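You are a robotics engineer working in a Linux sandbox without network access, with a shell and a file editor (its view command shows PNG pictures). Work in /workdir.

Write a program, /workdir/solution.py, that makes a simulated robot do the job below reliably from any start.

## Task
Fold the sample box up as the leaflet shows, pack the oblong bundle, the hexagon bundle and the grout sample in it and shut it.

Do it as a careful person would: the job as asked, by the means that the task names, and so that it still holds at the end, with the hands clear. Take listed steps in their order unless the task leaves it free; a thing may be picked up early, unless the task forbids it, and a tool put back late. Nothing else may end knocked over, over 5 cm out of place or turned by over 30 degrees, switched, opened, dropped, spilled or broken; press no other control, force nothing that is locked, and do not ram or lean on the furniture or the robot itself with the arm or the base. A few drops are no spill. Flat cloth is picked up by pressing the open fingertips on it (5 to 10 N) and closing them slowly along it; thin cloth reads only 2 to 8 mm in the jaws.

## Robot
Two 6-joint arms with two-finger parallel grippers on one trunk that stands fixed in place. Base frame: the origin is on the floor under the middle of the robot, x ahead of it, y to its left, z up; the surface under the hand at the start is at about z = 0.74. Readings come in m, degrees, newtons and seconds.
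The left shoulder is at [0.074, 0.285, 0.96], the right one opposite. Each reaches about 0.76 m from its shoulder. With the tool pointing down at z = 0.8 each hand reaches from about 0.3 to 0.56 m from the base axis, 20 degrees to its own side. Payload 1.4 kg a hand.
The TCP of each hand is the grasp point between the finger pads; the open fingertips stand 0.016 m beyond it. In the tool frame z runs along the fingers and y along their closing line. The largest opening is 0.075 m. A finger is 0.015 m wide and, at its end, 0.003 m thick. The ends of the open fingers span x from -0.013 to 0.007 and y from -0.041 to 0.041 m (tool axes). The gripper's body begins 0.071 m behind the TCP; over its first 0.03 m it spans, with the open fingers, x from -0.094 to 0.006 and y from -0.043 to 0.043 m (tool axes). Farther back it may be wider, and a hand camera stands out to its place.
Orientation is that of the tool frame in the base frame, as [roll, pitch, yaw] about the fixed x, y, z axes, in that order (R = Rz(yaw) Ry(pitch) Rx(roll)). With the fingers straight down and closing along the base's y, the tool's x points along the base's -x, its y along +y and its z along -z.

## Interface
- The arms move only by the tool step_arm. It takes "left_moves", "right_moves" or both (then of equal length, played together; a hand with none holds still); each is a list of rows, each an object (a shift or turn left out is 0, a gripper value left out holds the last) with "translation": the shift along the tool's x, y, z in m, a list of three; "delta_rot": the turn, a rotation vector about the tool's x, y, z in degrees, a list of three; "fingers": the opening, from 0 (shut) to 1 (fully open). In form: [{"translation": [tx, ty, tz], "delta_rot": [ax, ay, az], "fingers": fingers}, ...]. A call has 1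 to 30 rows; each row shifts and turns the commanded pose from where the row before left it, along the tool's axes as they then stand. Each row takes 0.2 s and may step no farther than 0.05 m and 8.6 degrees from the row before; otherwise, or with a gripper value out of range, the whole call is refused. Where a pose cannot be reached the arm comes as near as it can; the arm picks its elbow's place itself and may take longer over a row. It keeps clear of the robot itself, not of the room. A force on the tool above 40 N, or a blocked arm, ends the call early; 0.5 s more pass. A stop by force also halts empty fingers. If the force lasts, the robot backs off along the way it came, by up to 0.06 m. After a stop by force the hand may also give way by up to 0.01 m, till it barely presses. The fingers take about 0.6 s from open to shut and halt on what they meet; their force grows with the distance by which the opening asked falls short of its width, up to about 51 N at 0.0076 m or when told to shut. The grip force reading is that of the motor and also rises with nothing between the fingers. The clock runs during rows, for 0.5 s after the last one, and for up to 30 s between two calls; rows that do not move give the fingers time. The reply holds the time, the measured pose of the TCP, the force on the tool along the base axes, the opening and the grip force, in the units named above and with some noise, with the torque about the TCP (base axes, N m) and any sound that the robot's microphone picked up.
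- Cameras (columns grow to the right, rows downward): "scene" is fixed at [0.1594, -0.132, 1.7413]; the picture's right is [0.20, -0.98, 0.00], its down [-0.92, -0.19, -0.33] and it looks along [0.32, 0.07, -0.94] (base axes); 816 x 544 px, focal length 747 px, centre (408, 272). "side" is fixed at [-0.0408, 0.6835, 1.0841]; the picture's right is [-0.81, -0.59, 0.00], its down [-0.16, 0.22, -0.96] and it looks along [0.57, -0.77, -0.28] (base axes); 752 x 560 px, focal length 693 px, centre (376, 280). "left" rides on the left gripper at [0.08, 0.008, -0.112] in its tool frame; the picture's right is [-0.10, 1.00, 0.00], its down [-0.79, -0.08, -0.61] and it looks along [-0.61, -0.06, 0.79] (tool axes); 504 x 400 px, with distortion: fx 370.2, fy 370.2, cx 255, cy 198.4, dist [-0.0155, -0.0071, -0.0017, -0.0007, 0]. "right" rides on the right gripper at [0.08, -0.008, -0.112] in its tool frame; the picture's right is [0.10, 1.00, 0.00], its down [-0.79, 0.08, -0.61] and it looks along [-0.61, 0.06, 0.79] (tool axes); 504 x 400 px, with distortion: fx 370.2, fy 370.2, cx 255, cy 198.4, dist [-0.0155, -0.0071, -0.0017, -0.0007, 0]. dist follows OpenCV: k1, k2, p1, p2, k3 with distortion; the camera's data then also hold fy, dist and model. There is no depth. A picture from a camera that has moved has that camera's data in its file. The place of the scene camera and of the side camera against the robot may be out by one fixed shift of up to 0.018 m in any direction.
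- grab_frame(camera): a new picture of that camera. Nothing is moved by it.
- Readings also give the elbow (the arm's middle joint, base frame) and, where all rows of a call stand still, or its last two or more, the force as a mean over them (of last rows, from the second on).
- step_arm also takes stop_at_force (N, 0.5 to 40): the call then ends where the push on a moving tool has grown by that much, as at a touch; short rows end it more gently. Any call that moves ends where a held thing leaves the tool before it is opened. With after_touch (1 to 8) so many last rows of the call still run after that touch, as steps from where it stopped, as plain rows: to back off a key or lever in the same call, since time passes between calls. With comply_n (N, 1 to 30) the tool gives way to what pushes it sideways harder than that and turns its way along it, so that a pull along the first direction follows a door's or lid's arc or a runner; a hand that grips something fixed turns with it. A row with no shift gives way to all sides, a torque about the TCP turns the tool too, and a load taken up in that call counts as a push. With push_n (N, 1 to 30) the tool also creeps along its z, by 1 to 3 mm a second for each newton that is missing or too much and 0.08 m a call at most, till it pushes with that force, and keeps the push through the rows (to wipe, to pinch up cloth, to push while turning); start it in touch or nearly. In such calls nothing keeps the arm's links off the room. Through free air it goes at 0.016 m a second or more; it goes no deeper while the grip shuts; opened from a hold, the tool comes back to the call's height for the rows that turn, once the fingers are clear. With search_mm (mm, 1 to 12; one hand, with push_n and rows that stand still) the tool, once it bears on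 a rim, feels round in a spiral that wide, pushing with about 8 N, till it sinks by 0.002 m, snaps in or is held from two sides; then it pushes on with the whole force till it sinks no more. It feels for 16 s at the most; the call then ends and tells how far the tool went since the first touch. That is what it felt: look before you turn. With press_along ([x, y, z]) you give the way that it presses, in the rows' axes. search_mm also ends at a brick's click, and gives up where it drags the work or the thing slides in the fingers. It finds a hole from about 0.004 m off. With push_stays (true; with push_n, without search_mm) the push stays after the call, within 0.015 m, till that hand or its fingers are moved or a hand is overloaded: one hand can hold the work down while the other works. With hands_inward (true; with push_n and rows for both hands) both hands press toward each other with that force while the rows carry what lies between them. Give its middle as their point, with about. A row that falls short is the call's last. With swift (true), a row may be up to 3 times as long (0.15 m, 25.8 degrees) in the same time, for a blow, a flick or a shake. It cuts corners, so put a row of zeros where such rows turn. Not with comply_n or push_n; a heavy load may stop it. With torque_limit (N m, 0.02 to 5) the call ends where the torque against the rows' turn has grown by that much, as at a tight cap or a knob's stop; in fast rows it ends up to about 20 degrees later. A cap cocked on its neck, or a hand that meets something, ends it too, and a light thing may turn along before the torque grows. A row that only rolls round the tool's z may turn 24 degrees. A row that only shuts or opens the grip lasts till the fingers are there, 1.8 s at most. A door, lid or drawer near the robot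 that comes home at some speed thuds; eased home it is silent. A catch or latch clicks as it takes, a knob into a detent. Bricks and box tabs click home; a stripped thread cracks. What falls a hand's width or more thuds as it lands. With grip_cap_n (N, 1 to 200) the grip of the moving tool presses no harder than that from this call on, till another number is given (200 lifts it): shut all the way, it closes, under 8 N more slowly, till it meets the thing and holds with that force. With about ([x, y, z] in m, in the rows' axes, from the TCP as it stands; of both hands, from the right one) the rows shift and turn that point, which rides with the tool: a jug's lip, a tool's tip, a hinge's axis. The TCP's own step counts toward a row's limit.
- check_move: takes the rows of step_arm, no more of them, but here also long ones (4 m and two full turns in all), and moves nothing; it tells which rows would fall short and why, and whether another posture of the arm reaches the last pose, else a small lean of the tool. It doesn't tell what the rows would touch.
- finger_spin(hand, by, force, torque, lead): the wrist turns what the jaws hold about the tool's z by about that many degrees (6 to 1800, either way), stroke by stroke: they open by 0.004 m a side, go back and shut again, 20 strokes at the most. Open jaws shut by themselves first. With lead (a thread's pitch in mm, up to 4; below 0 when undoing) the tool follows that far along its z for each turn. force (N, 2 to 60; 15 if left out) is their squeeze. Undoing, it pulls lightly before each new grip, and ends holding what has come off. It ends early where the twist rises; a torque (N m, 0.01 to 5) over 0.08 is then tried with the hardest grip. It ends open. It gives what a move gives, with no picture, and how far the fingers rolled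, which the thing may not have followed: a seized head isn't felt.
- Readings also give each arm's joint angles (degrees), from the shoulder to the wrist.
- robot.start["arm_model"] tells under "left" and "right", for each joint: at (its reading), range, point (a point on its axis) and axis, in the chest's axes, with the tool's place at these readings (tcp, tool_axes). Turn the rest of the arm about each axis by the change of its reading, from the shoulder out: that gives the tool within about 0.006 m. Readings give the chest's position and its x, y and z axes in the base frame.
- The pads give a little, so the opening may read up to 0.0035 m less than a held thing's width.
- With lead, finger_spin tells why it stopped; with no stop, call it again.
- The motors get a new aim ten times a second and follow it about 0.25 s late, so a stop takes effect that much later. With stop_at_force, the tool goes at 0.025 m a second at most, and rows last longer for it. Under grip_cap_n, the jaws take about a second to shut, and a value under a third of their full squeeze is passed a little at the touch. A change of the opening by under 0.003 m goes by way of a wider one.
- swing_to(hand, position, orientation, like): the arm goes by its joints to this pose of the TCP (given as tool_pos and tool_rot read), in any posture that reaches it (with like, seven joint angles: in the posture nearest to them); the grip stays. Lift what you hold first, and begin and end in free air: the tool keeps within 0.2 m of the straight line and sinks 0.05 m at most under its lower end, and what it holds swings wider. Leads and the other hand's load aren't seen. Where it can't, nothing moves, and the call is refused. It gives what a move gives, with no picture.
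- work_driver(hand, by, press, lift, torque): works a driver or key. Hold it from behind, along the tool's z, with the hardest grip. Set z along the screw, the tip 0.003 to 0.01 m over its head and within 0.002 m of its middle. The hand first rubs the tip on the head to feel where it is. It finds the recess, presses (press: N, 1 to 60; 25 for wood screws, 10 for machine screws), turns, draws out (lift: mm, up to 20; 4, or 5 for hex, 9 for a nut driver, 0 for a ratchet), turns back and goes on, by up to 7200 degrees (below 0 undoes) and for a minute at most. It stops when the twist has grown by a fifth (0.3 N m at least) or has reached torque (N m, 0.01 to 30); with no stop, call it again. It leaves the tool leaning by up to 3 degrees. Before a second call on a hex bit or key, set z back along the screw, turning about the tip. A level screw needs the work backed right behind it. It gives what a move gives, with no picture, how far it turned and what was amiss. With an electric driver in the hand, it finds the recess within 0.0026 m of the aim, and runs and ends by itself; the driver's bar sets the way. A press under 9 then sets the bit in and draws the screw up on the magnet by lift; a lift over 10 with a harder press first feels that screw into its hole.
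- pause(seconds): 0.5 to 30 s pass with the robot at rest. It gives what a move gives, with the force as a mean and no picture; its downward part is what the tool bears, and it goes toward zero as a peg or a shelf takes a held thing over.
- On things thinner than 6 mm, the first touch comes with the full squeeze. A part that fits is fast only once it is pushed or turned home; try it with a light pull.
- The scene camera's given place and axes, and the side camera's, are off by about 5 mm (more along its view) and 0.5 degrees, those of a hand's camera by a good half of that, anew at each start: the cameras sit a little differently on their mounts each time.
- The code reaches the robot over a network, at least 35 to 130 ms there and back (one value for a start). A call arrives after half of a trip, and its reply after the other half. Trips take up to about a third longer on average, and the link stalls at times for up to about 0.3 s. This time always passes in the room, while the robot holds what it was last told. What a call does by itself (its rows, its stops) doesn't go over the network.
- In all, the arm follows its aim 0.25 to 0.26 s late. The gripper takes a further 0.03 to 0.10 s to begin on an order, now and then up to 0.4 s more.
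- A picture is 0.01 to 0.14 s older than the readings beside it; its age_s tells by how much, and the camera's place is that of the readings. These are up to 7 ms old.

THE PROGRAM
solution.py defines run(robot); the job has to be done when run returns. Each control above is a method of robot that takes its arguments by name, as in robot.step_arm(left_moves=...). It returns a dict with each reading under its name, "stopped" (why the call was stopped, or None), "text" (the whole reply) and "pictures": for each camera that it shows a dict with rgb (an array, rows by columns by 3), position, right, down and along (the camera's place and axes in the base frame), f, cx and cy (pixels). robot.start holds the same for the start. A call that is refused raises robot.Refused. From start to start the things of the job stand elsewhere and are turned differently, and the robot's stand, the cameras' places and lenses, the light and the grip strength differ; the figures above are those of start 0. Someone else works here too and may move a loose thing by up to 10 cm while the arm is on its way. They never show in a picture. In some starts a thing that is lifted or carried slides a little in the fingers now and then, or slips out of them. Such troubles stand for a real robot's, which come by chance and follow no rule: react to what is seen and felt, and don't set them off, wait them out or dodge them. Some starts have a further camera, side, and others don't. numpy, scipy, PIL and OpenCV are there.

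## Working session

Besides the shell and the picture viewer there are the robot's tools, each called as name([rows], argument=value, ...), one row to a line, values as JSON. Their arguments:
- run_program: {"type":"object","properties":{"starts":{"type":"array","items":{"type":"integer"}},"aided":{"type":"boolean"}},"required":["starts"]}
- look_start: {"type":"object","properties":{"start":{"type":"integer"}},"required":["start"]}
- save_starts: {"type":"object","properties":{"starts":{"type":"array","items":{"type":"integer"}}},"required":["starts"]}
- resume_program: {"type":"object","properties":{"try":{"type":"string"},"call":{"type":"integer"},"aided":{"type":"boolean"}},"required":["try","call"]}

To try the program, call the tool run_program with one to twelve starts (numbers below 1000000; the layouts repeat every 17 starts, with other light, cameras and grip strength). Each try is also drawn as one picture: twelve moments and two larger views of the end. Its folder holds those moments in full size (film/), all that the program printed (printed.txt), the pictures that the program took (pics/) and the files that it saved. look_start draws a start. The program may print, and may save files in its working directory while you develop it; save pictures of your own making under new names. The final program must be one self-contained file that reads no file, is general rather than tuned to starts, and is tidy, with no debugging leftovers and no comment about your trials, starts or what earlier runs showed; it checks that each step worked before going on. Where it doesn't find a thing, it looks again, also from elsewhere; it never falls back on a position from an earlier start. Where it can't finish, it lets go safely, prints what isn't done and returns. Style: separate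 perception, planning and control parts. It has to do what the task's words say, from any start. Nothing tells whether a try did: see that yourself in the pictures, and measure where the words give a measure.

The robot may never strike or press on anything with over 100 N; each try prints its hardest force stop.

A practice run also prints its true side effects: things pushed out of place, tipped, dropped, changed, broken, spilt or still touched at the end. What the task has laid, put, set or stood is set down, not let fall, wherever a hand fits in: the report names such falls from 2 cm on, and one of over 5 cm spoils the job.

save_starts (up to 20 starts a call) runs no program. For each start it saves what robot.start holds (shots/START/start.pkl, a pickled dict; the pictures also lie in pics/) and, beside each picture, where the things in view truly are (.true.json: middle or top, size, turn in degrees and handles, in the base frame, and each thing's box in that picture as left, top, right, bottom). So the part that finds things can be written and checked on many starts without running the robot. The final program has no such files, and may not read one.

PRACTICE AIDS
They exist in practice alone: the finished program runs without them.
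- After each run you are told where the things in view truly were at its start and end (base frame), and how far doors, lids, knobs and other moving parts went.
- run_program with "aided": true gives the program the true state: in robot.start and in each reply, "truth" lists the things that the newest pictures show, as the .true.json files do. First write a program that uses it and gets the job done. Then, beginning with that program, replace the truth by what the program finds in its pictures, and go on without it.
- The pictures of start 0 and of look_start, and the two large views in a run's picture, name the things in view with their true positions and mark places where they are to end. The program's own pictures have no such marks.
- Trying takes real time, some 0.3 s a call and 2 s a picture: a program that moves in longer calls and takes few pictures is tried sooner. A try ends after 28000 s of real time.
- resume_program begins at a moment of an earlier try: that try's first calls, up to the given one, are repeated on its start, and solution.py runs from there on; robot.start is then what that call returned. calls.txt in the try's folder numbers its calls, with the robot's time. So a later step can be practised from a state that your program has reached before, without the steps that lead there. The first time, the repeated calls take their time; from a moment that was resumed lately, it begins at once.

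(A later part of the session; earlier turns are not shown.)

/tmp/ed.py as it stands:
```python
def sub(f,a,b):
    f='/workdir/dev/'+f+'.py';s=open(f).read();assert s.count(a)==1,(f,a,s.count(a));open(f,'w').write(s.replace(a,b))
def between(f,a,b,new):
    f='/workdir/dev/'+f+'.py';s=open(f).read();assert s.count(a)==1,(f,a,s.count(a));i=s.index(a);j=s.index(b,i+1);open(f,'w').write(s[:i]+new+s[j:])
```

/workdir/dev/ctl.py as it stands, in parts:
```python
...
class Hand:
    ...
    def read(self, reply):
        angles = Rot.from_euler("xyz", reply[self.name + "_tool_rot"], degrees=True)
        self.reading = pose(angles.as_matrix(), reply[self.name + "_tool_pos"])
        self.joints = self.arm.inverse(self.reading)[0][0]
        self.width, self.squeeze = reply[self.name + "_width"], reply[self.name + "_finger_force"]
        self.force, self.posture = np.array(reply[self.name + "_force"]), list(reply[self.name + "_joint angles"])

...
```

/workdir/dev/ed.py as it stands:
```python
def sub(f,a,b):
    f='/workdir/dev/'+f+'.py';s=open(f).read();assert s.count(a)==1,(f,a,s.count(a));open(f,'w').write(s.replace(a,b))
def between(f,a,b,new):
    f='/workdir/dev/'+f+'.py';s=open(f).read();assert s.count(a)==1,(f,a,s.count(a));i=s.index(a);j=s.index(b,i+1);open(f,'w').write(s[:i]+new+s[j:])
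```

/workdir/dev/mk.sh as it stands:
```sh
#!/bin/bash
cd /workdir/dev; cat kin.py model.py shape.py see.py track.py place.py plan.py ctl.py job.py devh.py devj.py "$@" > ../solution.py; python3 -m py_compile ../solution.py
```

```bash
cd /workdir; cat dev/job.py
```

```text
# ----------------------------------------------------------------------------- the job

HARDLY_BENT = 45
# Round by round (N): the load on the front wall's ridge, what it is eased to in between, and the most that the fingers squeeze.
LATCHING = ((19, 19, 200), (24, 24, 200), (24, 24, 14), (24, 3, 200), (24, 24, 200), (27, 27, 20), (21, 3, 200), (24, 24, 200))


class Trouble(Exception):
    """A piece of work went wrong; the hands are to back off before anything else is tried."""


class Surprise(Trouble):
    """Before anything was touched, things turned out to be other than planned."""


class Failure(Exception):
    """The job can't be finished."""


def other(hand):
    return HANDS[hand == "left"]


class Job:
    def __init__(self, robot):
        self.rig = Rig(robot)
        self.belief, self.random = self.rig.belief, np.random.default_rng(1)
        self.eye = np.array(robot.start["pictures"]["scene"]["position"])
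        self.things, self.packed, self.loads, self.gripping = {}, {}, {}, set()
        self.table, self.leaflet, self.whim, self.amiss = None, None, 0, 0.0

    def scene(self):
        box = self.belief.box()
        things = {**self.things, **{name: box @ frame for name, frame in self.packed.items()}}
        scene = Scene(self.belief.arms, self.eye, self.table, self.leaflet, things, box, self.belief.angles(), self.whim,
                      self.rig.bumps)
        return scene.but(loads=dict(self.loads))

    def asking(self):
        """The scene for a plan that is to be carried out: the robot is asked whether its arms may come so near each other."""

        def allows(worker, holder):
            ways = {worker.hand: [*worker.commands[:1]] * (len(holder.commands) - 1) + [*worker.commands],
                    holder.hand: [*holder.commands] + [*holder.commands[-1:]] * (len(worker.commands) - 1)}
            return not self.rig.objects_to({hand: self.belief.box() @ np.array(way) for hand, way in ways.items()}, 10)

        return self.scene().but(allows=allows)

    def bent(self, crease, least):
        return lambda: self.belief.angle(crease) > least

    def ensure(self, what, done, act, creases=(), tries=5):
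        """Do a piece of work on these creases until it is seen to be done, going another way after each try that failed."""
        self.rig.bumps = 0
        for self.whim in range(tries):
            try:
                if done():
                    return
                act()
            except Surprise as surprise:
                print("%s: %s" % (what, surprise))
                self.review()
            except Trouble as trouble:
                print("%s: %s" % (what, trouble))
                self.get_clear()
                self.belief.loosen("box", [8, 8, 2])
                for crease in {*self.belief.springy(), *creases}:
                    self.belief.loosen(crease, 20 if crease in creases else 3)
                self.inspect()
        if not done():
            raise Failure(what)

    def get_clear(self):
        """Put down what is carried, let go of what is held, and take the hands up."""
        for hand in list(self.loads):
            self.set_down(hand)
        for hand in list(self.gripping):
            self.back_off(hand)
        for apart in (0, 0.03, 0.05, 0.05):
            stop = self.back_off(*HANDS, apart=apart)
            if self.rig.unsure and not stop:
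                self.rig.regain(self.rig.unsure)
            if not stop and not self.rig.unsure:
                break

    def set_down(self, hand):
        """Lower what a hand carries straight down till it stands, and let it go."""
        tool, load = self.rig.tool(hand), self.loads.pop(hand)
        balls = carried(tool[None], load)[0]
        down = raised(tool, TABLE - (balls[:, 2] - balls[:, 3]).min())
        self.rig.move(0.04, {"stop_at_force": 12}, **{hand: Step(down, -3 * Z)})
        self.back_off(hand)

    # -- looking

    def survey(self):
        """Find the cameras' true places, the blank, the table and the leaflet; with the hands aside, if need be."""
        pictures = self.rig.robot.start["pictures"]
        for aside in (None, (0.27, 0.3, 1.05), (0.25, 0.42, 1.0)):
            if aside:
                self.rig.move(**{h: pose(aim(-Z, -X), aside * np.array([1, np.sign(BASES[h][1]), 1])) for h in HANDS})
            views = [self.view(camera, None if aside else pictures[camera]) for camera in ("scene", *HANDS)]
            if not aside:
                for view in views[1:]:
                    fit_fingers(self.belief, view, OPEN)
            share, box = find_blank(self.belief, views[0])
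            self.belief.reset("box", stand_of(box) * [1000, 1000, 1], [15, 15, 2])
            borne = [fit_box(self.belief, view)[0] for view in views]
            self.report("survey %.2f %s" % (share, borne), 0, None, None)
            if share > 0.4 and borne[0] > 60:
                self.table, self.leaflet = find_site(self.belief, views)
                if self.leaflet is not None:
                    return
        raise Failure("finding the blank and the leaflet")

    def view(self, camera, picture=None):
        view, box = self.rig.view(camera, picture), self.belief.box()
        arms = [balls[0] for name, hand in self.rig.hands.items() for tool in [self.rig.tool(name)[None]]
                for balls in (hand_balls(tool, hand.width), arm_balls(hand.arm.inverse(tool)[2]))]
        things = [carried((box @ frame)[None], thing_balls(name))[0] for name, frame in self.packed.items()]
        things += [carried(self.rig.tool(hand)[None], load)[0] for hand, load in self.loads.items()]
        things += [carried(frame[None], thing_balls(name))[0] for name, frame in self.things.items() if is_inside(box, frame)]
        view.leave_out(self.belief.camera(view), np.vstack([*arms, TRUNK_EDGE]), np.vstack([np.zeros((0, 4)), *things]) + [0, 0, 0, 0.005])
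        return view

    def look(self, *hands):
        """Bring the belief about the box up to date from these hands' cameras and the scene camera."""
        self.amiss = follow_box(self.belief, [self.view(camera) for camera in (*hands, "scene")])

    def review(self):
        if self.amiss > 1 or self.belief.unsure(5):
            self.inspect()

    def inspect(self):
        """Look at the box from afar with both hands' cameras, and from other sides while some of it stays unclear."""
        tried = []
        for _ in range(3):
            middles = np.array([corners.mean(0) for corners in self.belief.shape()])
            unsure = middles[EDGES.family(self.belief.unsure(5))]
            target = apply(self.belief.box(), np.vstack([middles[:1], unsure if len(unsure) else middles]).mean(0))
            scene, goals, avoid = self.scene(), {}, None
            for hand in HANDS[::1 if target[1] > 0 else -1]:
                watch = plan_watch(scene, hand, self.belief.mount(hand), target, self.rig.tool(hand), avoid, tried)
                if watch is not None:
                    goals[hand], avoid = watch, scene.balls(hand, watch[None], OPEN)[0]
            tried += goals.values()
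            try:
                self.travel(dict.fromkeys(goals, OPEN), **goals)
            except Trouble as trouble:
                print("looking at the box: %s" % trouble)
                self.get_clear()
            self.look(*HANDS)
            if self.amiss <= 1 and not self.belief.unsure(5):
                return
        for crease in self.belief.unsure(5):
            self.belief.reset(crease, self.belief.angle(crease), 4.9)

    def spot(self, view, name, around=None, reach=0.45):
        """Find a thing in a view, near a place or anywhere, also on top of another. Tells whether it was seen."""
        around = np.array([0.5, -0.1, TABLE + ITEMS[name][2] / 2]) if around is None else around
        score, frame = find_thing(self.belief, view, name, around, reach)
        self.trace_thing(view, name, score, frame)
        expected = reach < 0.1 and np.linalg.norm(frame[:2, 3] - around[:2]) < 0.015
        if score < (0.3 if expected else PLAINLY_SEEN[name]) or self.scene().on_table(frame[:3, 3]) < -0.01:
            return False
        height = self.scene().resting_height(name, frame[:3, 3])
        if not expected and abs(height - frame[2, 3]) > 0.01:
            score, frame = find_thing(self.belief, view, name, np.array([*frame[:2, 3], height]), 0.03)
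            if score < 0.7:
                return False
        if name in self.things:
            turned = rotvec(frame[:3, :3] @ self.things[name][:3, :3].T)[2]
            frame[:3, :3] = turn(Z, 0 if name == "grout sample" else wrap(2 * turned) / 2) @ self.things[name][:3, :3]
        self.things[name] = frame
        return True

    def search(self, *names):
        """Look for things from above and, if need be, with a hand's camera from one place after another."""
        for target in (None, (0.45, -0.25), (0.3, -0.1), (0.58, -0.15), (0.4, -0.42), (0.55, 0.05), (0.3, 0.15), (0.6, -0.4), (0.4, 0.4)):
            missing = [name for name in names if name not in self.things and name not in self.packed]
            if not missing:
                return
            hand = "right" if target is None or target[1] < 0.1 else "left"
            if target is not None:
                balls = self.scene().balls(other(hand), self.rig.tool(other(hand))[None], OPEN)[0]
                watch = plan_watch(self.scene(), hand, self.belief.mount(hand), np.array([*target, TABLE]), self.rig.tool(hand), balls)
                if watch is None:
                    continue
                self.travel({hand: OPEN}, **{hand: watch})
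            for camera in (hand, "scene", other(hand)):
                view = missing and self.rig.view(camera)
                missing = [name for name in missing if not self.spot(view, name)]
        if missing:
            raise Trouble("the " + missing[0] + " is not to be seen")

    # -- moving

    def step(self, tool, force=NONE, width=None, at=(0, 0, TIP)):
        """A step given in the box frame."""
        box = self.belief.box()
        return Step(box @ tool, box[:3, :3] @ force, at, None if width is None else width / OPEN)

    def move(self, speed, options=None, **ways):
        stop = self.rig.move(speed, options, **ways)
        if stop:
            raise Trouble("a move was stopped: " + stop)

    def travel(self, widths, **goals):
        """Take the hands through free air to these poses in the base frame, with these openings."""
        for hand in set(goals) - set(self.loads):
            scene = self.scene()
            if min(scene.room(hand, scene.balls(hand, self.rig.tool(hand)[None], self.rig.hands[hand].width))) < 0.004:
                if self.back_off(hand, least=0.035):
                    raise Trouble("the hand is not free")
        now = {h: self.rig.tool(h) for h in HANDS}
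        opened = {h: max(widths.get(h, 0), self.rig.hands[h].width) for h in HANDS}
        ways = next((ways for ways in plan_travel(self.scene(), now, goals, opened, self.random) if not self.rig.objects_to(ways)), None)
        if ways is None:
            raise Trouble("no free way")
        self.move(0.22, **{h: [Step(T, fingers=widths[h] / OPEN if h in widths else None) for T in way]
                           for h, way in ways.items()})
        if max(np.linalg.norm(self.rig.miss(hand)) for hand in ways) > 0.03:
            self.rig.regain(HANDS)
            raise Trouble("a hand is not where it was sent")
        for hand in goals:
            self.rig.learn_friction(hand)

    def go_alone(self, option, width, target):
        """One hand goes to where its work begins; the other gets out of the way and watches."""
        idle, box = other(option.hand), self.belief.box()
        watch = plan_watch(self.scene(), idle, self.belief.mount(idle), apply(box, target), self.rig.tool(idle), option.sweeps)
        if watch is None:
            raise Trouble("no place for the idle hand")
        self.travel({option.hand: width, idle: OPEN}, **{option.hand: box @ option.keys[0], idle: watch})
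        self.confirm(idle, option.hand)

    def confirm(self, *hands):
        """Look again before touching the box: the plan holds only if it still stands about as it did."""
        stand, shape = stand_of(self.belief.box()), np.vstack(self.belief.shape())
        self.look(*hands)
        if self.amiss > 4:
            raise Surprise("the box does not look as it should")
        if np.linalg.norm((stand_of(self.belief.box()) - stand) * [1, 1, 0.002]) > 0.025:
            raise Surprise("the box is not where it was")
        if np.linalg.norm(np.vstack(self.belief.shape()) - shape, axis=1).max() > 0.016:
            raise Surprise("the box is not bent as it seemed")

    def expect(self, angles, spread):
        for crease, angle in angles.items():
            self.belief.reset(crease, angle, spread)

    def back_off(self, *hands, least=0.025, apart=0.0):
        """Ease off and rise, straight up or so far away from the other hand."""
        ways, tools = {}, {hand: self.rig.tool(hand) for hand in HANDS}
        up = max(least, *(TABLE + HOVER - apply(tools[hand], [0, 0, TIP])[2] for hand in hands))
        for hand in hands:
            away = unit((apply(tools[hand], -0.1 * Z) - apply(tools[other(hand)], -0.1 * Z)) * [1, 1, 0] + 0.2 * BASES[hand] * Y)
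            eased = Step(tools[hand], fingers=min(self.rig.hands[hand].width / OPEN + 0.3, 1) if hand in self.gripping else None)
            ways[hand] = [eased] * 3 + [Step(shifted(tools[hand], up * Z * (tools[hand][2, 3] < 1.05) + apart * away))]
        self.gripping -= set(hands)
        return self.rig.move(0.12, {"grip_cap_n": 200}, **ways)

    # -- folding

    def lift(self, crease):
        """Stand across the crease, nip the flat panel's cut edge and roll it up, so that a finger fits under it."""
        fold, (cost, option, rolled) = FOLDS[crease], plan_lift(self.scene(), crease)
        self.report("lift %s %d" % (crease, rolled), cost, option, None)
        if option is None:
            raise Trouble("no way to lift the " + crease)
        hand, level = option.hand, turn(np.cross(fold.outward, Z), 3) @ option.keys[1][:3, :3]
        inner = np.array([0, -np.sign(level[:, 1] @ fold.outward) * OPEN / 2, TIP])

        def stand(roll, width, press=0.0, up=0.0, asked=None, spread=0.0):
            tool = straddling(level, fold.outward, option.made_of + up * Z, roll, width)
            return self.step(tool, -press * Z, asked, inner * [1, width / OPEN * (1 - 2 * spread), 1])

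        def nip(press):
            self.move(0.03, **{hand: [stand(-3, OPEN, up=-0.003), stand(-3, OPEN, press, spread=0.2)]})
            self.gripping.add(hand)
            self.move(0.03, {"grip_cap_n": 0.6 * rolled}, **{hand: [stand(-3, 0.069, press, asked=0.048, spread=0.2)] * 6})
            self.move(0.1, **{hand: [stand(fold.roll, 0.066, min(press, rolled))] * 3})
            self.check("rolled")
            caught = self.rig.hands[hand].width > 0.0495 and self.rig.hands[hand].squeeze > 2.5
< truncated lines 287-552 >
...and: self.belief.box() @ holder.keys[0]})
        self.look(holder.hand, worker.hand)
        if self.amiss > 2.5:
            raise Trouble("the lid did not come over as it should")
        self.move(0.1, **{holder.hand: self.step(holder.keys[1])})
        self.move(0.03, **{holder.hand: self.step(holder.keys[2])})
        if tuck:
            self.drive(worker, holder, tuck, X, 0.007, 16)
            self.check("tucked")
        self.stroke(0.04, worker, holder, press[:1])
        self.drive(worker, holder, press, X, 0.008, 14, -2 * Z)
        self.check("pressed")
        self.rig.wait(10)
        self.back_off(worker.hand, least=0.11)
        self.stroke(0.05, holder, None, [self.step(holder.keys[1])])
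        self.back_off(holder.hand, least=0.09)
        self.expect({"back": 88, "lid": 94}, 4)
        self.expect({"flap": 86}, SURE)
        self.belief.loosen("box", [4, 4, 1.5])
        self.inspect()

    def stand_lid(self):
        angle = self.belief.angle
        if angle("back") < 38 or angle("back") + angle("lid") < 60:
            self.raise_lid()
        if angle("back") < 30 or angle("back") + angle("lid") < 52:
            raise Trouble("the lid does not stay up")

    def shut(self):
        self.stand_lid()
        if self.belief.angle("flap") < 48:
            self.bend_flap()
            self.stand_lid()
        if self.belief.angle("flap") < 48:
            raise Trouble("the flap does not stay bent")
        self.tuck()

    def arrange(self, work, cost_of, good):
        """Slide the box to where this piece of work can be done, unless it can be done where it stands."""
        for _ in range(2):
            stand = plan_stand(self.scene(), work, cost_of, good - 0.3 * min(self.whim, 3))
            if stand is None:
                return
            goal = standing(stand)[0]
            for _ in range(3):
                if self.slide(goal) == 1:
                    break
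            good += 1.5

    def slide(self, far_goal):
        """Take the box by a standing wall and slide it toward this pose; tells what share of the way one grip served for."""
        for share in (1, 0.6, 0.35):
            goal = blend(self.belief.box(), far_goal, share)
            cost, option = plan_slide(self.scene(), goal)
            if option is not None:
                break
        else:
            raise Trouble("no way to slide the box")
        self.report("slide %s %s" % (stand_of(goal) * [100, 100, 1], share), cost, option, None)
        hand, pinched = option.hand, standing_walls(self.belief.angles())
        self.go_alone(option, JAWS if pinched else OPEN, option.keys[1][:3, 3])
        if pinched:
            self.shut_on(option)
            self.tow(hand, goal)
            self.open_off(hand)
        else:
            self.press_on(option, DRAG_PRESS)
            self.tow(hand, goal, DRAG_PRESS)
            self.back_off(hand, least=0.06)
            self.belief.loosen("box", [15, 15, 6])
        self.belief.loosen("box", [5, 5, 2])
        self.look(hand, other(hand))
        self.review()
        return share

    def tow(self, hand, goal, press=0.0):
        """Take the box along to this pose with the hand that holds it or presses on it."""
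        box = self.belief.box()
        held = inv(box) @ self.rig.hands[hand].last.tool
        force = press * (0.55 * unit((goal @ held - box @ held)[:3, 3] + 1e-9) - Z)
        self.move(0.06 if press else 0.08, **{hand: [Step(blend(box, goal, share) @ held, force) for share in np.linspace(0, 1, 9)]})
        self.check("towed")
        self.belief.get("box")[:] += [*(1000 * (goal - box)[:2, 3]), rotvec(goal[:3, :3] @ box[:3, :3].T)[2]]

    def press_on(self, option, press):
        hand, down = option.hand, option.keys[1]
        self.move(0.12, **{hand: self.step(raised(down, 0.012))})
        self.move(0.04, **{hand: [self.step(raised(down, -0.003)), self.step(down, -press * Z)]})

    def shut_on(self, option):
        """Come down over a standing panel with the jaws ajar and shut them on it."""
        hand, (above, around, held) = option.hand, option.keys[:3]
        self.move(0.08, **{hand: [self.step(above), self.step(around)]})
        self.rig.settle(hand, within=0.002)
        self.gripping.add(hand)
        self.move(0.05, {"grip_cap_n": 30}, **{hand: [self.step(around, width=self.rig.hands[hand].width)] + [self.step(held, width=0.0)] * 4})
        self.check("pinched")
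        if self.rig.hands[hand].width < 0.001:
            raise Trouble("the card is not between the fingers")

    def open_off(self, hand, back=0.04):
        last = self.rig.hands[hand].last
        opened = Step(last.tool, fingers=0.022 / OPEN)
        self.move(0.1, {"grip_cap_n": 200}, **{hand: [Step(last.tool), opened, opened, opened, Step(last.tool @ pose(p=-back * Z))]})
        self.gripping.discard(hand)

    def roll_front(self):
        """Press the inner wall over the ears, and nip it down against the front wall till its tabs click."""
        self.arrange("roll", lambda scene: plan_roll(scene)[0], 1.0)
        cost, worker, holder = plan_roll(self.asking())
        self.report("roll", cost, worker, holder)
        if worker is None:
            raise Trouble("no way to reach the front wall")
        level, place = worker.made_of
        stations = roll_stations(level[None], np.array([place]), self.belief.angles())
        self.take_hold(worker, holder, stations[0][1])
        steps = [self.step(tools[0], force, width, (0, np.sign(level[1, 1]) * width / 2, TIP))
                 for tools, width, force, _ in stations]
        clicks = self.rig.clicks
        if len(steps) > 1:
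            self.come_beside(worker, holder, steps[0], -0.014 * Y)
            self.drive(worker, holder, steps[:-2], X, 0.009, 20)
        else:
            self.stroke(0.06, worker, holder, steps)
        self.check("tucked")
        self.expect(UNLATCHED, 12)
        self.gripping.add(worker.hand)
        self.stroke(0.06, worker, holder, [Step(steps[-1].tool, -3 * Z, fingers=0.0105 / OPEN)] * 3)
        self.check("closed")
        self.latch(worker, holder, clicks + 2)
        self.expect(LATCHED if self.rig.clicks > clicks else {}, 3)
        self.stroke(0.08, worker, holder, [Step(self.rig.hands[worker.hand].last.tool, fingers=0.03 / OPEN)] * 3)
        self.gripping.discard(worker.hand)
        self.let_go(worker, holder)
        self.inspect()

    def latch(self, worker, holder, clicks):
        """Bear on the rolled wall's ridge, and squeeze and ease it by turns so that its tabs pass their slots, till they click.
        The tabs may skip the slots, so later rounds squeeze more gently or take the load off for a moment."""
        (level, place), hand = worker.made_of, self.rig.hands[worker.hand]
        ridge, ajar = bearing(level[None], np.array([place]))[0], 0.0105

        def bear(loads, width):
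            if self.rig.clicks < clicks:
                self.stroke(0.04, worker, holder, [self.step(ridge, -load * Z, width, RAIL) for load in loads], lax=True)
                self.check("borne" if width else "squeezed")

        self.stroke(0.06, worker, holder, [self.step(raised(ridge, 0.008), -2 * Z, at=RAIL)])
        for press, least, squeeze in LATCHING:
            bear([press] * 3, ajar)
            if least < press:
                bear([*np.linspace(press, least, 6), *np.linspace(least, press, 6), press], ajar)
            if self.rig.clicks >= clicks:
                break
            self.rig.move(0.04, {"grip_cap_n": squeeze}, **{worker.hand: hand.last})
            bear([press] * (3 if squeeze > 50 else 7), 0)
            if squeeze > 50 and hand.width > 0.009:
                bear([4] * 3, 0)

    # -- the loose things

    def carry(self, name, plan):
        """Pick a thing up and set it down as planned."""
        cost, pick, put = plan
        self.report("carry " + name, cost, None, None)
        if pick is None:
            del self.things[name]
            raise Trouble("no way to carry it")
        hand, planned, size = pick.hand, self.things[name], ITEMS[name][1]
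        pick.sweeps = np.vstack([pick.balls, put.balls])
        self.go_alone(pick, OPEN, NONE)
        if not self.spot(self.rig.view(hand), name, planned[:3, 3], 0.06):
            del self.things[name]
            raise Surprise("it is not where it was")
        change = inv(planned) @ self.things[name]
        if np.linalg.norm(change[:3, 3] * [1, 1, 3]) > 0.035 or abs(rotvec(change[:3, :3])[2]) > 15:
            raise Surprise("it has been moved")
        tool = self.things.pop(name) @ pick.made_of
        self.move(0.12, **{hand: [drawn_back(tool), blend(drawn_back(tool), tool, 0.6)]})
        self.move(0.05, **{hand: tool})
        self.rig.settle(hand, within=0.002)
        self.gripping.add(hand)
        self.move(0.1, {"grip_cap_n": 200}, **{hand: [Step(tool, fingers=0.0)] * 5})
        self.check("taken")
        self.feel_thing(hand, size)
        self.loads[hand] = carried(inv(pick.made_of)[None], thing_balls(name))[0]
        self.move(0.1, **{hand: drawn_back(tool)})
        self.feel_thing(hand, size)
        self.travel({}, **{hand: self.belief.box() @ put.keys[0]})
        self.feel_thing(hand, size)
        self.look(hand, other(hand))
        self.move(0.1, **{hand: self.step(put.keys[0])})
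        self.rig.settle(hand, within=0.002)
        self.move(0.06, **{hand: self.step(raised(put.keys[2], 0.012))})
        self.rig.settle(hand, within=0.002)
        down = self.step(put.keys[2], -3 * Z)
        self.move(0.03, **{hand: [self.step(raised(put.keys[2], -0.002)), down]})
        self.check("put")
        ajar = Step(down.tool, fingers=(size + 0.01) / OPEN)
        self.move(0.08, **{hand: [ajar] * 4 + [self.step(raised(put.keys[2], HOVER))]})
        self.gripping.discard(hand)
        del self.loads[hand]
        self.things[name] = self.belief.box() @ put.made_of
        return hand

    def feel_thing(self, hand, size):
        if abs(self.rig.hands[hand].width - size + 0.001) > 0.0045:
            raise Trouble("it is not between the fingers")

    def in_the_way(self, parked):
        """The things that lie on others or, if there are none, those that lie where the box is to be folded."""
        stacked = [name for name, frame in self.things.items() if frame[2, 3] > TABLE + ITEMS[name][2] / 2 + 0.012]
        return stacked or [name for name, frame in self.things.items()
                           if name not in parked and np.linalg.norm(frame[:2, 3] - WORK_MIDDLE) < 0.35]

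    def clear_room(self):
        """Move the things aside that are in the way."""
        parked = set()

        def park():
            self.search(*ITEMS)
            plans = {name: plan_parking(self.scene(), name) for name in self.in_the_way(parked)}
            name = min(plans, key=lambda name: plans[name][0], default=None)
            if name is None or plans[name][1] is None:
                parked.update(ITEMS)
            else:
                self.carry(name, plans[name])
                parked.add(name)

        self.ensure("moving the samples aside", lambda: len(parked) == len(ITEMS), park, tries=10)

    def pack(self, name):
        self.search(name)
        plan = plan_packing(self.scene(), name)
        if plan[0] > 2.5:
            self.arrange("pack", lambda scene: plan_parking(scene, name, 0.3)[0], 9)
            self.carry(name, plan_parking(self.scene(), name, 0.3))
            self.arrange("pack", lambda scene: plan_packing(scene, name)[0], 1.5)
            plan = plan_packing(self.scene(), name)
        hand = self.carry(name, plan)
        put = self.things.pop(name)
        if not any(self.spot(self.rig.view(camera), name, put[:3, 3], 0.05) for camera in (hand, "scene", other(hand))):
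            self.inspect()
            self.search(name)
        if is_inside(self.belief.box(), self.things[name]):
            self.packed[name] = inv(self.belief.box()) @ self.things.pop(name)

    # -- the whole job, in the leaflet's order

    def fold_sides(self):
        for side in sorted(SIDES, key=lambda side: folding_cost(self.scene(), side, 162)):
            self.ensure("the %s side" % side, self.bent(side, 81.5), lambda: self.fold(side, 162, 10, 18), FOLDS[side].family, 6)

    def turn_ears(self):
        """Turn the four ears in, and see to them once more, for one may be knocked while the next is turned."""
        self.ensure("the front wall's edge", lambda: not is_flat(self.belief.angles(), "front"), lambda: self.raise_edge("front"), ["inner"])
        for ear in 2 * [side + end for end in (" front ear", " back ear") for side in SIDES]:
            self.ensure("the " + ear, self.bent(ear, 76), lambda: self.turn_ear(ear), [ear])

    def fold_front(self):
        """Roll the front wall over its ears; with its tabs in their slots it holds the ears and the sides square."""
        self.ensure("the front wall", self.bent("front", 24), lambda: self.fold("front", 72, 0), CHAIN)
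        self.ensure("the inner wall", lambda: self.rig.clicks and self.belief.angle("front") > STAYS_UP, self.roll_front, CHAIN)
        square = {**LATCHED, "near": 90, "far": 90, "near front ear": 88, "far front ear": 88}
        self.expect(square, 1)
        self.belief.locked.update(square)

    def fold_lid(self):
        angle = self.belief.angle
        for wing in ("far wing", "near wing"):
            self.ensure("the " + wing, self.bent(wing, 88), lambda: self.fold(wing, 162, 8, 14), [wing])
        self.ensure("the flap", self.bent("flap", 52), lambda: self.fold("flap", 114 + 4 * self.whim, 5, 16), ["flap"])
        self.ensure("lifting the lid", lambda: angle("back") + 0.7 * angle("lid") > 11, self.lift_lid, LID_CHAIN)
        self.ensure("the back wall", self.bent("back", 28), self.fold_back, LID_CHAIN)

    def pack_all(self):
        for name in ITEMS:
            self.ensure("packing the " + name, lambda: name in self.packed, lambda: self.pack(name), tries=6)

    def shut_lid(self):
        angle = self.belief.angle
        self.ensure("shutting the lid", lambda: angle("back") + angle("lid") > 166 and self.amiss < 2, self.shut, LID_CHAIN, 7)

    def stages(self):
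        return {"finding the blank": self.survey, "making room": self.clear_room, "folding the sides": self.fold_sides,
                "turning the ears": self.turn_ears, "folding the front wall": self.fold_front,
                "folding the lid": self.fold_lid, "packing": self.pack_all, "shutting the box": self.shut_lid}


def run(robot):
    """Fold the sample box up, pack the three samples in it and shut it."""
    job = Job(robot)
    undone = job.stages()
    try:
        for name, stage in job.stages().items():
            stage()
            del undone[name]
    except (Failure, robot.Refused) as failure:
        job.get_clear()
        print("Gave up on %s. Not done: %s." % (failure, ", ".join(undone)))
    else:
        print("The box is folded, packed and shut.")
```

```bash
cd /workdir; sed -n 285,555p dev/job.py
```

```text
            self.check("rolled")
            caught = self.rig.hands[hand].width > 0.0495 and self.rig.hands[hand].squeeze > 2.5
            if caught:
                self.rig.wait(3)
            self.move(0.1, {"grip_cap_n": 200}, **{hand: [stand(fold.roll, 0.066, 10, asked=OPEN), stand(fold.roll, OPEN)]})
            self.gripping.discard(hand)
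            return caught

        self.go_alone(option, OPEN, fold.edge)
        self.move(0.12, **{hand: stand(-3, OPEN, up=0.014)})
        self.look(hand)
        press = min(NIP_PRESS, rolled + 5)
        for nips in range(4):
            self.move(0.12, **{hand: stand(-3, OPEN, up=0.014)})
            self.rig.settle(hand)
            try:
                caught = nip(press)
            except Trouble as trouble:
                if "force" not in str(trouble):
                    raise
                caught, press = False, press - 4
            self.move(0.1, {"grip_cap_n": 200}, **{hand: stand(10, OPEN, up=0.035, asked=OPEN)})
            self.gripping.discard(hand)
            self.expect({"top": 4} if crease == "front" else {}, 2)
            self.expect({fold.panel: 9 + 7 * caught}, 11)
            self.belief.loosen("box", [2, 2, 0.7])
            self.look(hand, other(hand))
            unsure = fold.panel in self.belief.unsure(5)
            if nips > 0 if unsure else not is_flat(self.belief.angles(), crease, 0.019 if crease == "front" else 0.013):
                break
        self.back_off(hand)
        self.review()

    def raise_edge(self, crease):
        self.arrange(crease, lambda scene: plan_lift(scene, crease)[0], 1.0)
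        self.lift(crease)

    def take_hold(self, worker, holder, width=0.0):
        box = self.belief.box()
        self.travel({worker.hand: width, holder.hand: 0.0}, **{option.hand: box @ option.keys[0] for option in (worker, holder)})
        self.confirm(worker.hand, holder.hand)
        down = holder.keys[1]
        self.move(0.12, **{holder.hand: self.step(raised(down, 0.012)), worker.hand: self.step(worker.keys[0])})
        self.move(0.04, **{holder.hand: [self.step(raised(down, -0.003)), self.step(down, -HOLD_PRESS * Z)]})

    def stroke(self, speed, worker, holder, steps, lax=False):
        """The worker goes through these steps, or with lax as far as it can; the holder bears most of their sideways push."""
        ways = {worker.hand: steps}
        if holder:
            held = self.rig.hands[holder.hand].last
            ways[holder.hand] = [Step(held.tool, step.force * [-0.75, -0.75, 0] + held.force[2] * Z) for step in steps]
        patience = 12
        while patience > 0:
            stop = self.rig.move(speed, **ways)
            if not stop or lax and "left the tool" not in stop:
                return
            patience -= 1 if "left the tool" in stop else 3 if "force on the tool" in stop else patience
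            ways = {hand: way[-1:] for hand, way in ways.items()}
        raise Trouble("a move was stopped: " + stop)

    def drive(self, worker, holder, steps, along, stride=0.012, most=13.0, extra=NONE):
        """Work along the steps stride by stride, adding to their force whatever keeps the hand on its way."""
        hand, along = worker.hand, self.belief.box()[:3, :3] @ along
        points = np.array([apply(step.tool, step.at) for step in steps])
        moves = np.diff(points, axis=0)
        way = np.r_[0, np.cumsum(np.linalg.norm(moves, axis=1) + 1e-5)]
        goal, off, stays = 0.0, 0.0, 0
        for _ in range(int(2.5 * way[-1] / stride) + 6):
            goal = min(goal + max(stride - 1.5 * max(off - 0.003, 0), 0.2 * stride), way[-1])
            i = min(np.searchsorted(way, goal, "right") - 1, len(moves) - 1)
            step = steps[i].toward(steps[i + 1], (goal - way[i]) / (way[i + 1] - way[i]))
            step.force = step.force + extra
            if np.linalg.norm(step.force) > most:
                if goal > 0.85 * way[-1]:
                    break
                raise Trouble("the card does not give")
            self.stroke(0.06, worker, holder, [step])
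            miss = self.rig.miss(hand, step.at)
            miss -= along * np.clip(miss @ along, -0.01, 0.01)
            off, stays = np.linalg.norm(miss), stays + (goal == way[-1])
            self.trace(goal, way[-1], off, step, hand)
            if stays and off < 0.002 + 0.001 * stays:
                break
            extra = extra + 0.7 * self.rig.hands[hand].force_for(miss * max(1 - 0.0015 / off, 0))
            aside = extra - unit(moves[i] + 1e-9) * (unit(moves[i] + 1e-9) @ extra)
            extra = extra - aside * max(1 - 2.5 / (np.linalg.norm(aside) + 1e-9), 0)
        return self.rig.hands[hand].last, extra

    def come_beside(self, worker, holder, first, away):
        """Bring the worker down a little away from its first step, gently where the table is near."""
        outside = shifted(first.tool, self.belief.box()[:3, :3] @ away)
        self.stroke(0.12, worker, holder, [Step(raised(outside, 0.014))])
        self.stroke(0.03, worker, holder, [Step(outside, min(first.force[2], 0) * Z)])
        self.check("outside")
        self.stroke(0.05, worker, holder, [first])

    def sweep(self, fold, worker, holder, now, over, seconds, most):
        """Push the panel round to this angle, keep it there a while, and ease it back. Tells the angles it is left at.
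        After a vain try, the fingers come in along the table, and farther than the edge seems to be."""
        wary = self.whim > 0 and fold.crease == fold.panel and now[fold.crease] < HARDLY_BENT
        now = {**now, fold.crease: min(now[fold.crease], 20)} if wary else now
        axes, place, start = worker.keys[1][None, :3, :3], np.array([worker.made_of]), now[fold.crease]
        depth = min(fold.depth, fold.corner(now, 0.0)[2] - 0.001)
        states = fold.states(now, over, int((over - start) / 9) + 2)
        bites = [wary * np.interp(state[fold.crease], (40, 80), (0.004, 0)) * fold.outward for state in states]
        steps = [self.step(tool_poses(axes, fold.tips(axes, state, place, depth) - bite)[0], fold.push(state, start, fold.ramp(axes)[0]))
                 for state, bite in zip(states, bites)]
        steps[0].force = self.belief.box()[:3, :3] @ -((2 + 2 * wary) * fold.outward + (0.5 + 3.5 * wary) * Z)
        self.come_beside(worker, holder, steps[0], fold.berth(now)[0] * fold.outward)
        last, _ = self.drive(worker, holder, steps, fold.along, most=most)
        self.check("over")
        if seconds:
            self.rig.wait(seconds)
        rest = max(start, 0.58 * over - 7)
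        eased = [i for i in range(len(states) - 2, -1, -1) if states[i + 1][fold.crease] > rest - 7]
        self.stroke(0.08, worker, holder, [Step(steps[i].tool, unit(steps[i].force + 1e-9) * np.linalg.norm(last.force) *
                                                0.8 * (i - eased[-1]) / len(eased)) for i in eased])
        return {**now, fold.crease: rest}

    def let_go(self, worker, holder):
        if self.back_off(worker.hand) or self.back_off(holder.hand):
            self.back_off(*HANDS)
        self.belief.loosen("box", [3, 3, 1])

    def fold(self, crease, over, seconds, most=11.5):
        fold = FOLDS[crease]
        self.arrange(crease, lambda scene: folding_cost(scene, crease, over), 2.0)
        for _ in range(2):
            if is_flat(self.belief.angles(), crease):
                self.lift(crease)
                self.whim += is_flat(self.belief.angles(), crease)
        now = self.belief.angles()
        if is_flat(now, crease):
            raise Trouble("its edge did not come up")
        cost, worker, holder = plan_fold(self.asking(), crease, fold.states(now, over, 5))
        self.report(crease, cost, worker, holder)
        if worker is None:
            raise Trouble("no way to reach the " + crease)
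        self.take_hold(worker, holder)
        before = now = self.belief.angles()
        if fold.corner(now, 0.0)[2] < fold.depth + 0.004 and over > 90:
            now = self.sweep(fold, worker, holder, now, 62, 0, most)
        self.expect({crease: self.sweep(fold, worker, holder, now, over, seconds, most)[crease]}, 9)
        for name in fold.family[1:]:
            angle, spread = (-22, 14) if name.endswith(" ear") else (now[name], 8 if name == "inner" else 3.5)
            self.expect({name: angle}, spread)
        self.let_go(worker, holder)
        self.inspect()
        if over > 90 and self.belief.angle(crease) < HARDLY_BENT:
            self.expect({name: before[name] for name in fold.family}, SURE)
            self.belief.loosen("box", [4, 4, 1])
            self.look(*HANDS)

    def turn_ear(self, ear):
        """Pinch an ear, turn it as far as the wrist goes, and leave its side upright."""
        self.arrange(ear, lambda scene: plan_ear(scene, ear)[0], 1.5)
        cost, worker, holder, lead, goal = plan_ear(self.asking(), ear)
        self.report(ear + " %d lead %d" % (goal, lead), cost, worker, holder)
        if worker is None:
            raise Trouble("no way to reach the " + ear)
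        self.take_hold(worker, holder, ear_jaws(lead))
        (axes, spot), first = worker.made_of, self.belief.angle(ear) + lead
        self.shut_on(worker)
        held = lambda state, moment=0.0: self.step(pinching(axes, panel_frames(state)[ear], spot), moment * panel_frames(state)[ear][:3, 2])
        self.stroke(0.12, worker, holder, [held(state, 1.0) for state in ear_states(ear, first, goal, 12)[1:]])
        self.check("turned")
        self.rig.wait(7)
        rest = {ear: 0.6 * goal - 1, PANELS[ear][0]: 90}
        self.stroke(0.12, worker, holder, [held({**rest, ear: (goal + rest[ear]) / 2}), held(rest)])
        self.check("back")
        self.open_off(worker.hand)
        self.expect({ear: rest[ear]}, 4)
        self.belief.loosen(PANELS[ear][0], 2)
        self.let_go(worker, holder)
        self.look(worker.hand, holder.hand)
        self.review()

    def lift_lid(self):
        """Pinch the flap and lift the lid by it, till the back wall's crease stays bent."""
        self.arrange("lid", lambda scene: plan_lid_lift(scene)[0], 1.6)
        cost, worker, holder = plan_lid_lift(self.asking())
        self.report("lid lift", cost, worker, holder)
        if worker is None:
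            raise Trouble("no way to lift the lid")
        self.take_hold(worker, holder, JAWS)
        (axes, spot), states = worker.made_of, lifting_states(self.belief.angles(), 9)
        self.shut_on(worker)
        steps = [self.step(pinching(axes, panel_frames(state)["flap"], spot), 1.2 * panel_frames(state)["lid"][:3, 2]) for state in states]
        self.stroke(0.1, worker, holder, steps[1:])
        self.check("lifted")
        self.rig.wait(2)
        self.stroke(0.1, worker, holder, [Step(step.tool) for step in steps[-2:2:-1]])
        self.open_off(worker.hand)
        self.expect({"back": 18, "lid": 2, "flap": self.belief.angle("flap")}, 5.5)
        self.let_go(worker, holder)
        self.inspect()

    def fold_back(self):
        """Fold the back wall up; an ear that stands out stops it, so after a vain try such ears are turned in again."""
        for ear in ("near back ear", "far back ear"):
            if self.whim and self.belief.angle("back") < 22 and self.belief.angle(ear) < 85:
                self.turn_ear(ear)
        self.fold("back", 82, 8)

    def raise_lid(self):
        """Push the lid up from behind till it stays standing."""
        self.arrange("shut", shutting_cost, 1.8)
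        fold, (cost, worker) = FOLDS["back"], plan_raise(self.scene())
        self.report("raise", cost, worker, None)
        if worker is None:
            raise Trouble("no way to raise the lid")
        self.go_alone(worker, 0.0, 0.1 * Y)
        axes, place, now = worker.keys[1][None, :3, :3], np.array([worker.made_of]), self.belief.angles()
        at = lambda state, force=NONE: self.step(tool_poses(axes, fold.tips(axes, state, place, fold.depth))[0], force)
        steps = [at(state, fold.push(state, now["back"], 90)) for state in raising_states(now, 5)]
        self.come_beside(worker, None, steps[0], fold.berth(now)[0] * fold.outward)
        self.drive(worker, None, steps, X, 0.015, 12)
        self.check("over")
        self.rig.wait(6)
        self.stroke(0.08, worker, None, [at({**now, "back": back, "lid": lid}) for back, lid in ((78, 33), (62, 24), (48, 12))])
        self.back_off(worker.hand, least=0.05)
        self.expect(RAISED, 7)
        self.belief.loosen("box", [4, 4, 1.5])
        self.inspect()

    def bend_flap(self, flap=122):
        """Pinch the flap of the raised lid and bend it anew."""
        self.arrange("shut", lambda scene: plan_flap_bend(scene, flap)[0], 2.0)
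        cost, worker, goal = plan_flap_bend(self.scene(), flap)
        self.report("flap bend %s" % goal, cost, worker, None)
        if worker is None:
            raise Trouble("no way to bend the flap")
        self.go_alone(worker, JAWS, 0.1 * Y)
        (axes, spot), now = worker.made_of, self.belief.angles()
        rest = {"back": (now["back"] + goal["back"]) / 2, "lid": (now["lid"] + goal["lid"]) / 2, "flap": 0.5 * flap}
        held = lambda states: [self.step(pinching(axes, panel_frames(state)["flap"], spot)) for state in states[1:]]
        self.shut_on(worker)
        self.stroke(0.08, worker, None, held(bending_states(now, goal, 12)))
        self.check("over")
        self.rig.wait(7)
        self.stroke(0.08, worker, None, held(bending_states({**now, **goal}, rest, 6)))
        self.open_off(worker.hand)
        self.expect(rest, 12)
        self.belief.loosen("box", [12, 12, 4])
        self.inspect()

    def tuck(self):
        """Pull the lid over, tuck its flap in behind the front wall and press the lid home; the flap's spring keeps it shut."""
        self.arrange("shut", lambda scene: plan_tuck(scene)[0], 2.0)
        cost, worker, holder = plan_tuck(self.asking())
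        self.report("tuck", cost, worker, holder)
        if worker is None:
            raise Trouble("no way to shut the lid")
        self.go_alone(worker, OPEN, 0.03 * Z)
        level, place = worker.made_of
        stages, rear = tuck_stations(level[None], np.array([place]), self.belief.angles()), np.sign(level[1, 1])
        pull, over, tuck, press = [[self.step(tools[0], force, width, (0, finger * rear * width / 2, TIP)) for tools, width, force, _ in stations]
                                   for stations, finger in zip(stages, (1, 1, -1, 1))]
        self.stroke(0.08, worker, None, [Step(shifted(pull[0].tool, self.belief.box()[:3, :3] @ [0, 0.006, up])) for up in (0.04, 0)])
        self.drive(worker, None, pull, X, 0.015, 10)
        self.expect({name: stages[0][-1][3][name] for name in LOWERED}, 3)
        self.belief.loosen("box", [3, 3, 1])
        if over:
            self.stroke(0.05, worker, None, over)
            if self.rig.hands[worker.hand].width > over[-1].fingers * OPEN + 0.006:
                raise Trouble("the finger has caught on the flap's edge")
        self.check("over")
        self.travel({holder.hand: 0.0}, **{holder.hand: self.belief.box() @ holder.keys[0]})
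        self.look(holder.hand, worker.hand)
        if self.amiss > 2.5:
            raise Trouble("the lid did not come over as it should")
```

```bash
cd /workdir; python3 - <<'E'
exec(open('/workdir/dev/ed.py').read())
sub('job','(24, 24, 14), (24, 3, 200), (24, 24, 200), (27, 27, 20)','(24, 24, 7.5), (24, 3, 200), (24, 24, 200), (27, 27, 14)')
sub('job','FOLDS[side].family, 6)','FOLDS[side].family, 9)')
sub('job','creases=(), tries=5):','creases=(), tries=7):')
E
grep -n "whim" dev/plan.py dev/place.py dev/job.py dev/ctl.py | head -40
dev/mk.sh; timeout 400 dev/fk.sh 5 16 2>&1 | tail -8
```

```text
dev/plan.py:50:    def __init__(self, arms, eye, table, leaflet, things, box, angles, whim=0, bumps=0):
dev/plan.py:52:        self.things, self.box, self.angles, self.whim, self.loads = things, box, angles, whim, {}
dev/plan.py:153:    After a failed try the scene's whim stirs the costs, so that the next one goes another way."""
dev/plan.py:155:    cost = cost + 0.35 * min(scene.whim, 2) * np.random.default_rng(scene.whim).random(len(cost))
dev/job.py:32:        self.table, self.leaflet, self.whim, self.amiss = None, None, 0, 0.0
dev/job.py:37:        scene = Scene(self.belief.arms, self.eye, self.table, self.leaflet, things, box, self.belief.angles(), self.whim,
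dev/job.py:57:        for self.whim in range(tries):
dev/job.py:384:        wary = self.whim > 0 and fold.crease == fold.panel and now[fold.crease] < HARDLY_BENT
dev/job.py:415:                self.whim += is_flat(self.belief.angles(), crease)
dev/job.py:485:            if self.whim and self.belief.angle("back") < 22 and self.belief.angle(ear) < 85:
dev/job.py:592:            stand = plan_stand(self.scene(), work, cost_of, good - 0.3 * min(self.whim, 3))
dev/job.py:823:        self.ensure("the flap", self.bent("flap", 52), lambda: self.fold("flap", 114 + 4 * self.whim, 5, 16), ["flap"])
carry hexagon 1.92;carry grout 2.23;carry oblong 4.43;lift near 27 0.06;near 0.62;lift far 27 0.07;far 1.57;slide [35.  5. 20.] 1 0.00;lift front 27 0.11;near front ear 1.24;slide [37.  2. 10.] 1 0.00;far front ear 1.42;slide [39. -1.  0.] 1 0.00;near back ear 1.25;far back ear 1.25;front 0.47;slide [33.  8. 20.] 1 0.09;roll 2.86;roll 3.52;slide [43. -1. 40.] 1 0.04;lift far wing 27 0.13;far wing 1.60;slide [47. -7.  0.] 1 0.00;lift near wing 27 0.32;near wing 1.59;lift flap 27 0.05;flap 1.81;lid lift 0.77;back 0.66;carry oblong 1.12;carry oblong 1.21;carry hexagon 1.00;slide [39. -1. 20.] 1 0.03;carry hexagon 0.29;carry grout 0.50;raise 0.18;tuck 1.04;
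DONE shutting the lid 743 t=1156 cpu=46
carry grout 1.04;carry oblong 1.80;carry hexagon 3.91;lift near 27 0.05;near 1.04;slide [35.  5. 30.] 1 0.00;lift far 27 0.36;far 1.88;lift front 27 0.10;near front ear 0.98;slide [35. -1. 10.] 1 0.00;far front ear 1.14;slide [43.  5. 40.] 1 0.00;near back ear 1.16;slide [35. -1. 10.] 1 0.00;far back ear 1.31;front 0.32;roll 1.00;roll 2.04;slide [41. -7. 30.] 1 0.00;lift far wing 27 0.26;far wing 1.50;slide [ 43. -10.  10.] 1 0.00;lift near wing 27 0.05;near wing 3.33;lift flap 27 0.05;flap 0.36;lid lift 1.05;back 0.83;carry oblong 0.67;carry hexagon 1.24;carry grout 0.99;raise 0.21;tuck 0.75;
DONE shutting the lid 718 t=1157 cpu=50
```

```bash
cd /workdir; python3 - <<'E'
exec(open('/workdir/dev/ed.py').read())
sub('job','114 + 4 * self.whim','114 + 4 * min(self.whim, 4)')
E
python3 dev/build.py -w; mkdir -p bak/054; cp dev/{kin,model,shape,see,track,place,plan,ctl,job,devh,devj,build}.py solution.py bak/054/; wc solution.py; grep -n "report\|check(\|trace\|open(\|truth\|pickle\|imwrite" solution.py; python3 -m pyflakes solution.py 2>&1 | head; python3 -c "import solution"
```

```text
LONG 2171 # Round by round (N): the load on the front wall's ridge, what it is eased to in between, and the mo
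3020 lines
  3019  19405 161420 solution.py
python3.13: No module named pyflakes
```

```bash
cd /workdir; python3 - <<'E'
exec(open('/workdir/dev/ed.py').read())
sub('job',"# Round by round (N): the load on the front wall's ridge, what it is eased to in between, and the most that the fingers squeeze.","# Round by round (N): the load on the front wall's ridge, what it is eased to in between, and the fingers' squeeze.")
E
python3 dev/build.py -w; cp dev/job.py solution.py bak/054/; python3 -c "import solution"; md5sum solution.py; sed -n 1,40p solution.py
```

```text
3020 lines
4442e0f9aca0ede7a7ef6d3db1668f65  solution.py
"""Folds a mailer box up from its flat blank, packs three samples in it and shuts it.

Perception keeps one estimate of the box's place, its creases and the errors of arms and cameras.
Planning chooses, for each piece of work, where the box is to stand and how each hand is held.
Control turns true poses and forces into commands for the soft joints.
The job goes through the leaflet's steps, and repeats each until it is seen to be done.
"""
import copy
import re

import cv2
import numpy as np
from scipy.spatial.transform import Rotation as Rot


# ----------------------------------------------------------------------------------------------- geometry and the arms

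X, Y, Z = np.eye(3)
NONE = np.zeros(3)
HANDS = ("left", "right")
STIFFNESS = np.radians([80.0, 80.0, 80.0, 10.0, 10.0, 10.0])


def unit(v):
    v = np.asarray(v, float)
    return v / np.linalg.norm(v, axis=-1, keepdims=True)


def turn(axis, degrees):
    return cv2.Rodrigues(unit(axis) * np.radians(degrees))[0]


def pose(R=np.eye(3), p=(0, 0, 0)):
    T = np.eye(4)
    T[:3, :3], T[:3, 3] = R, p
    return T


def inv(T):
    return pose(T[:3, :3].T, -T[:3, :3].T @ T[:3, 3])
```

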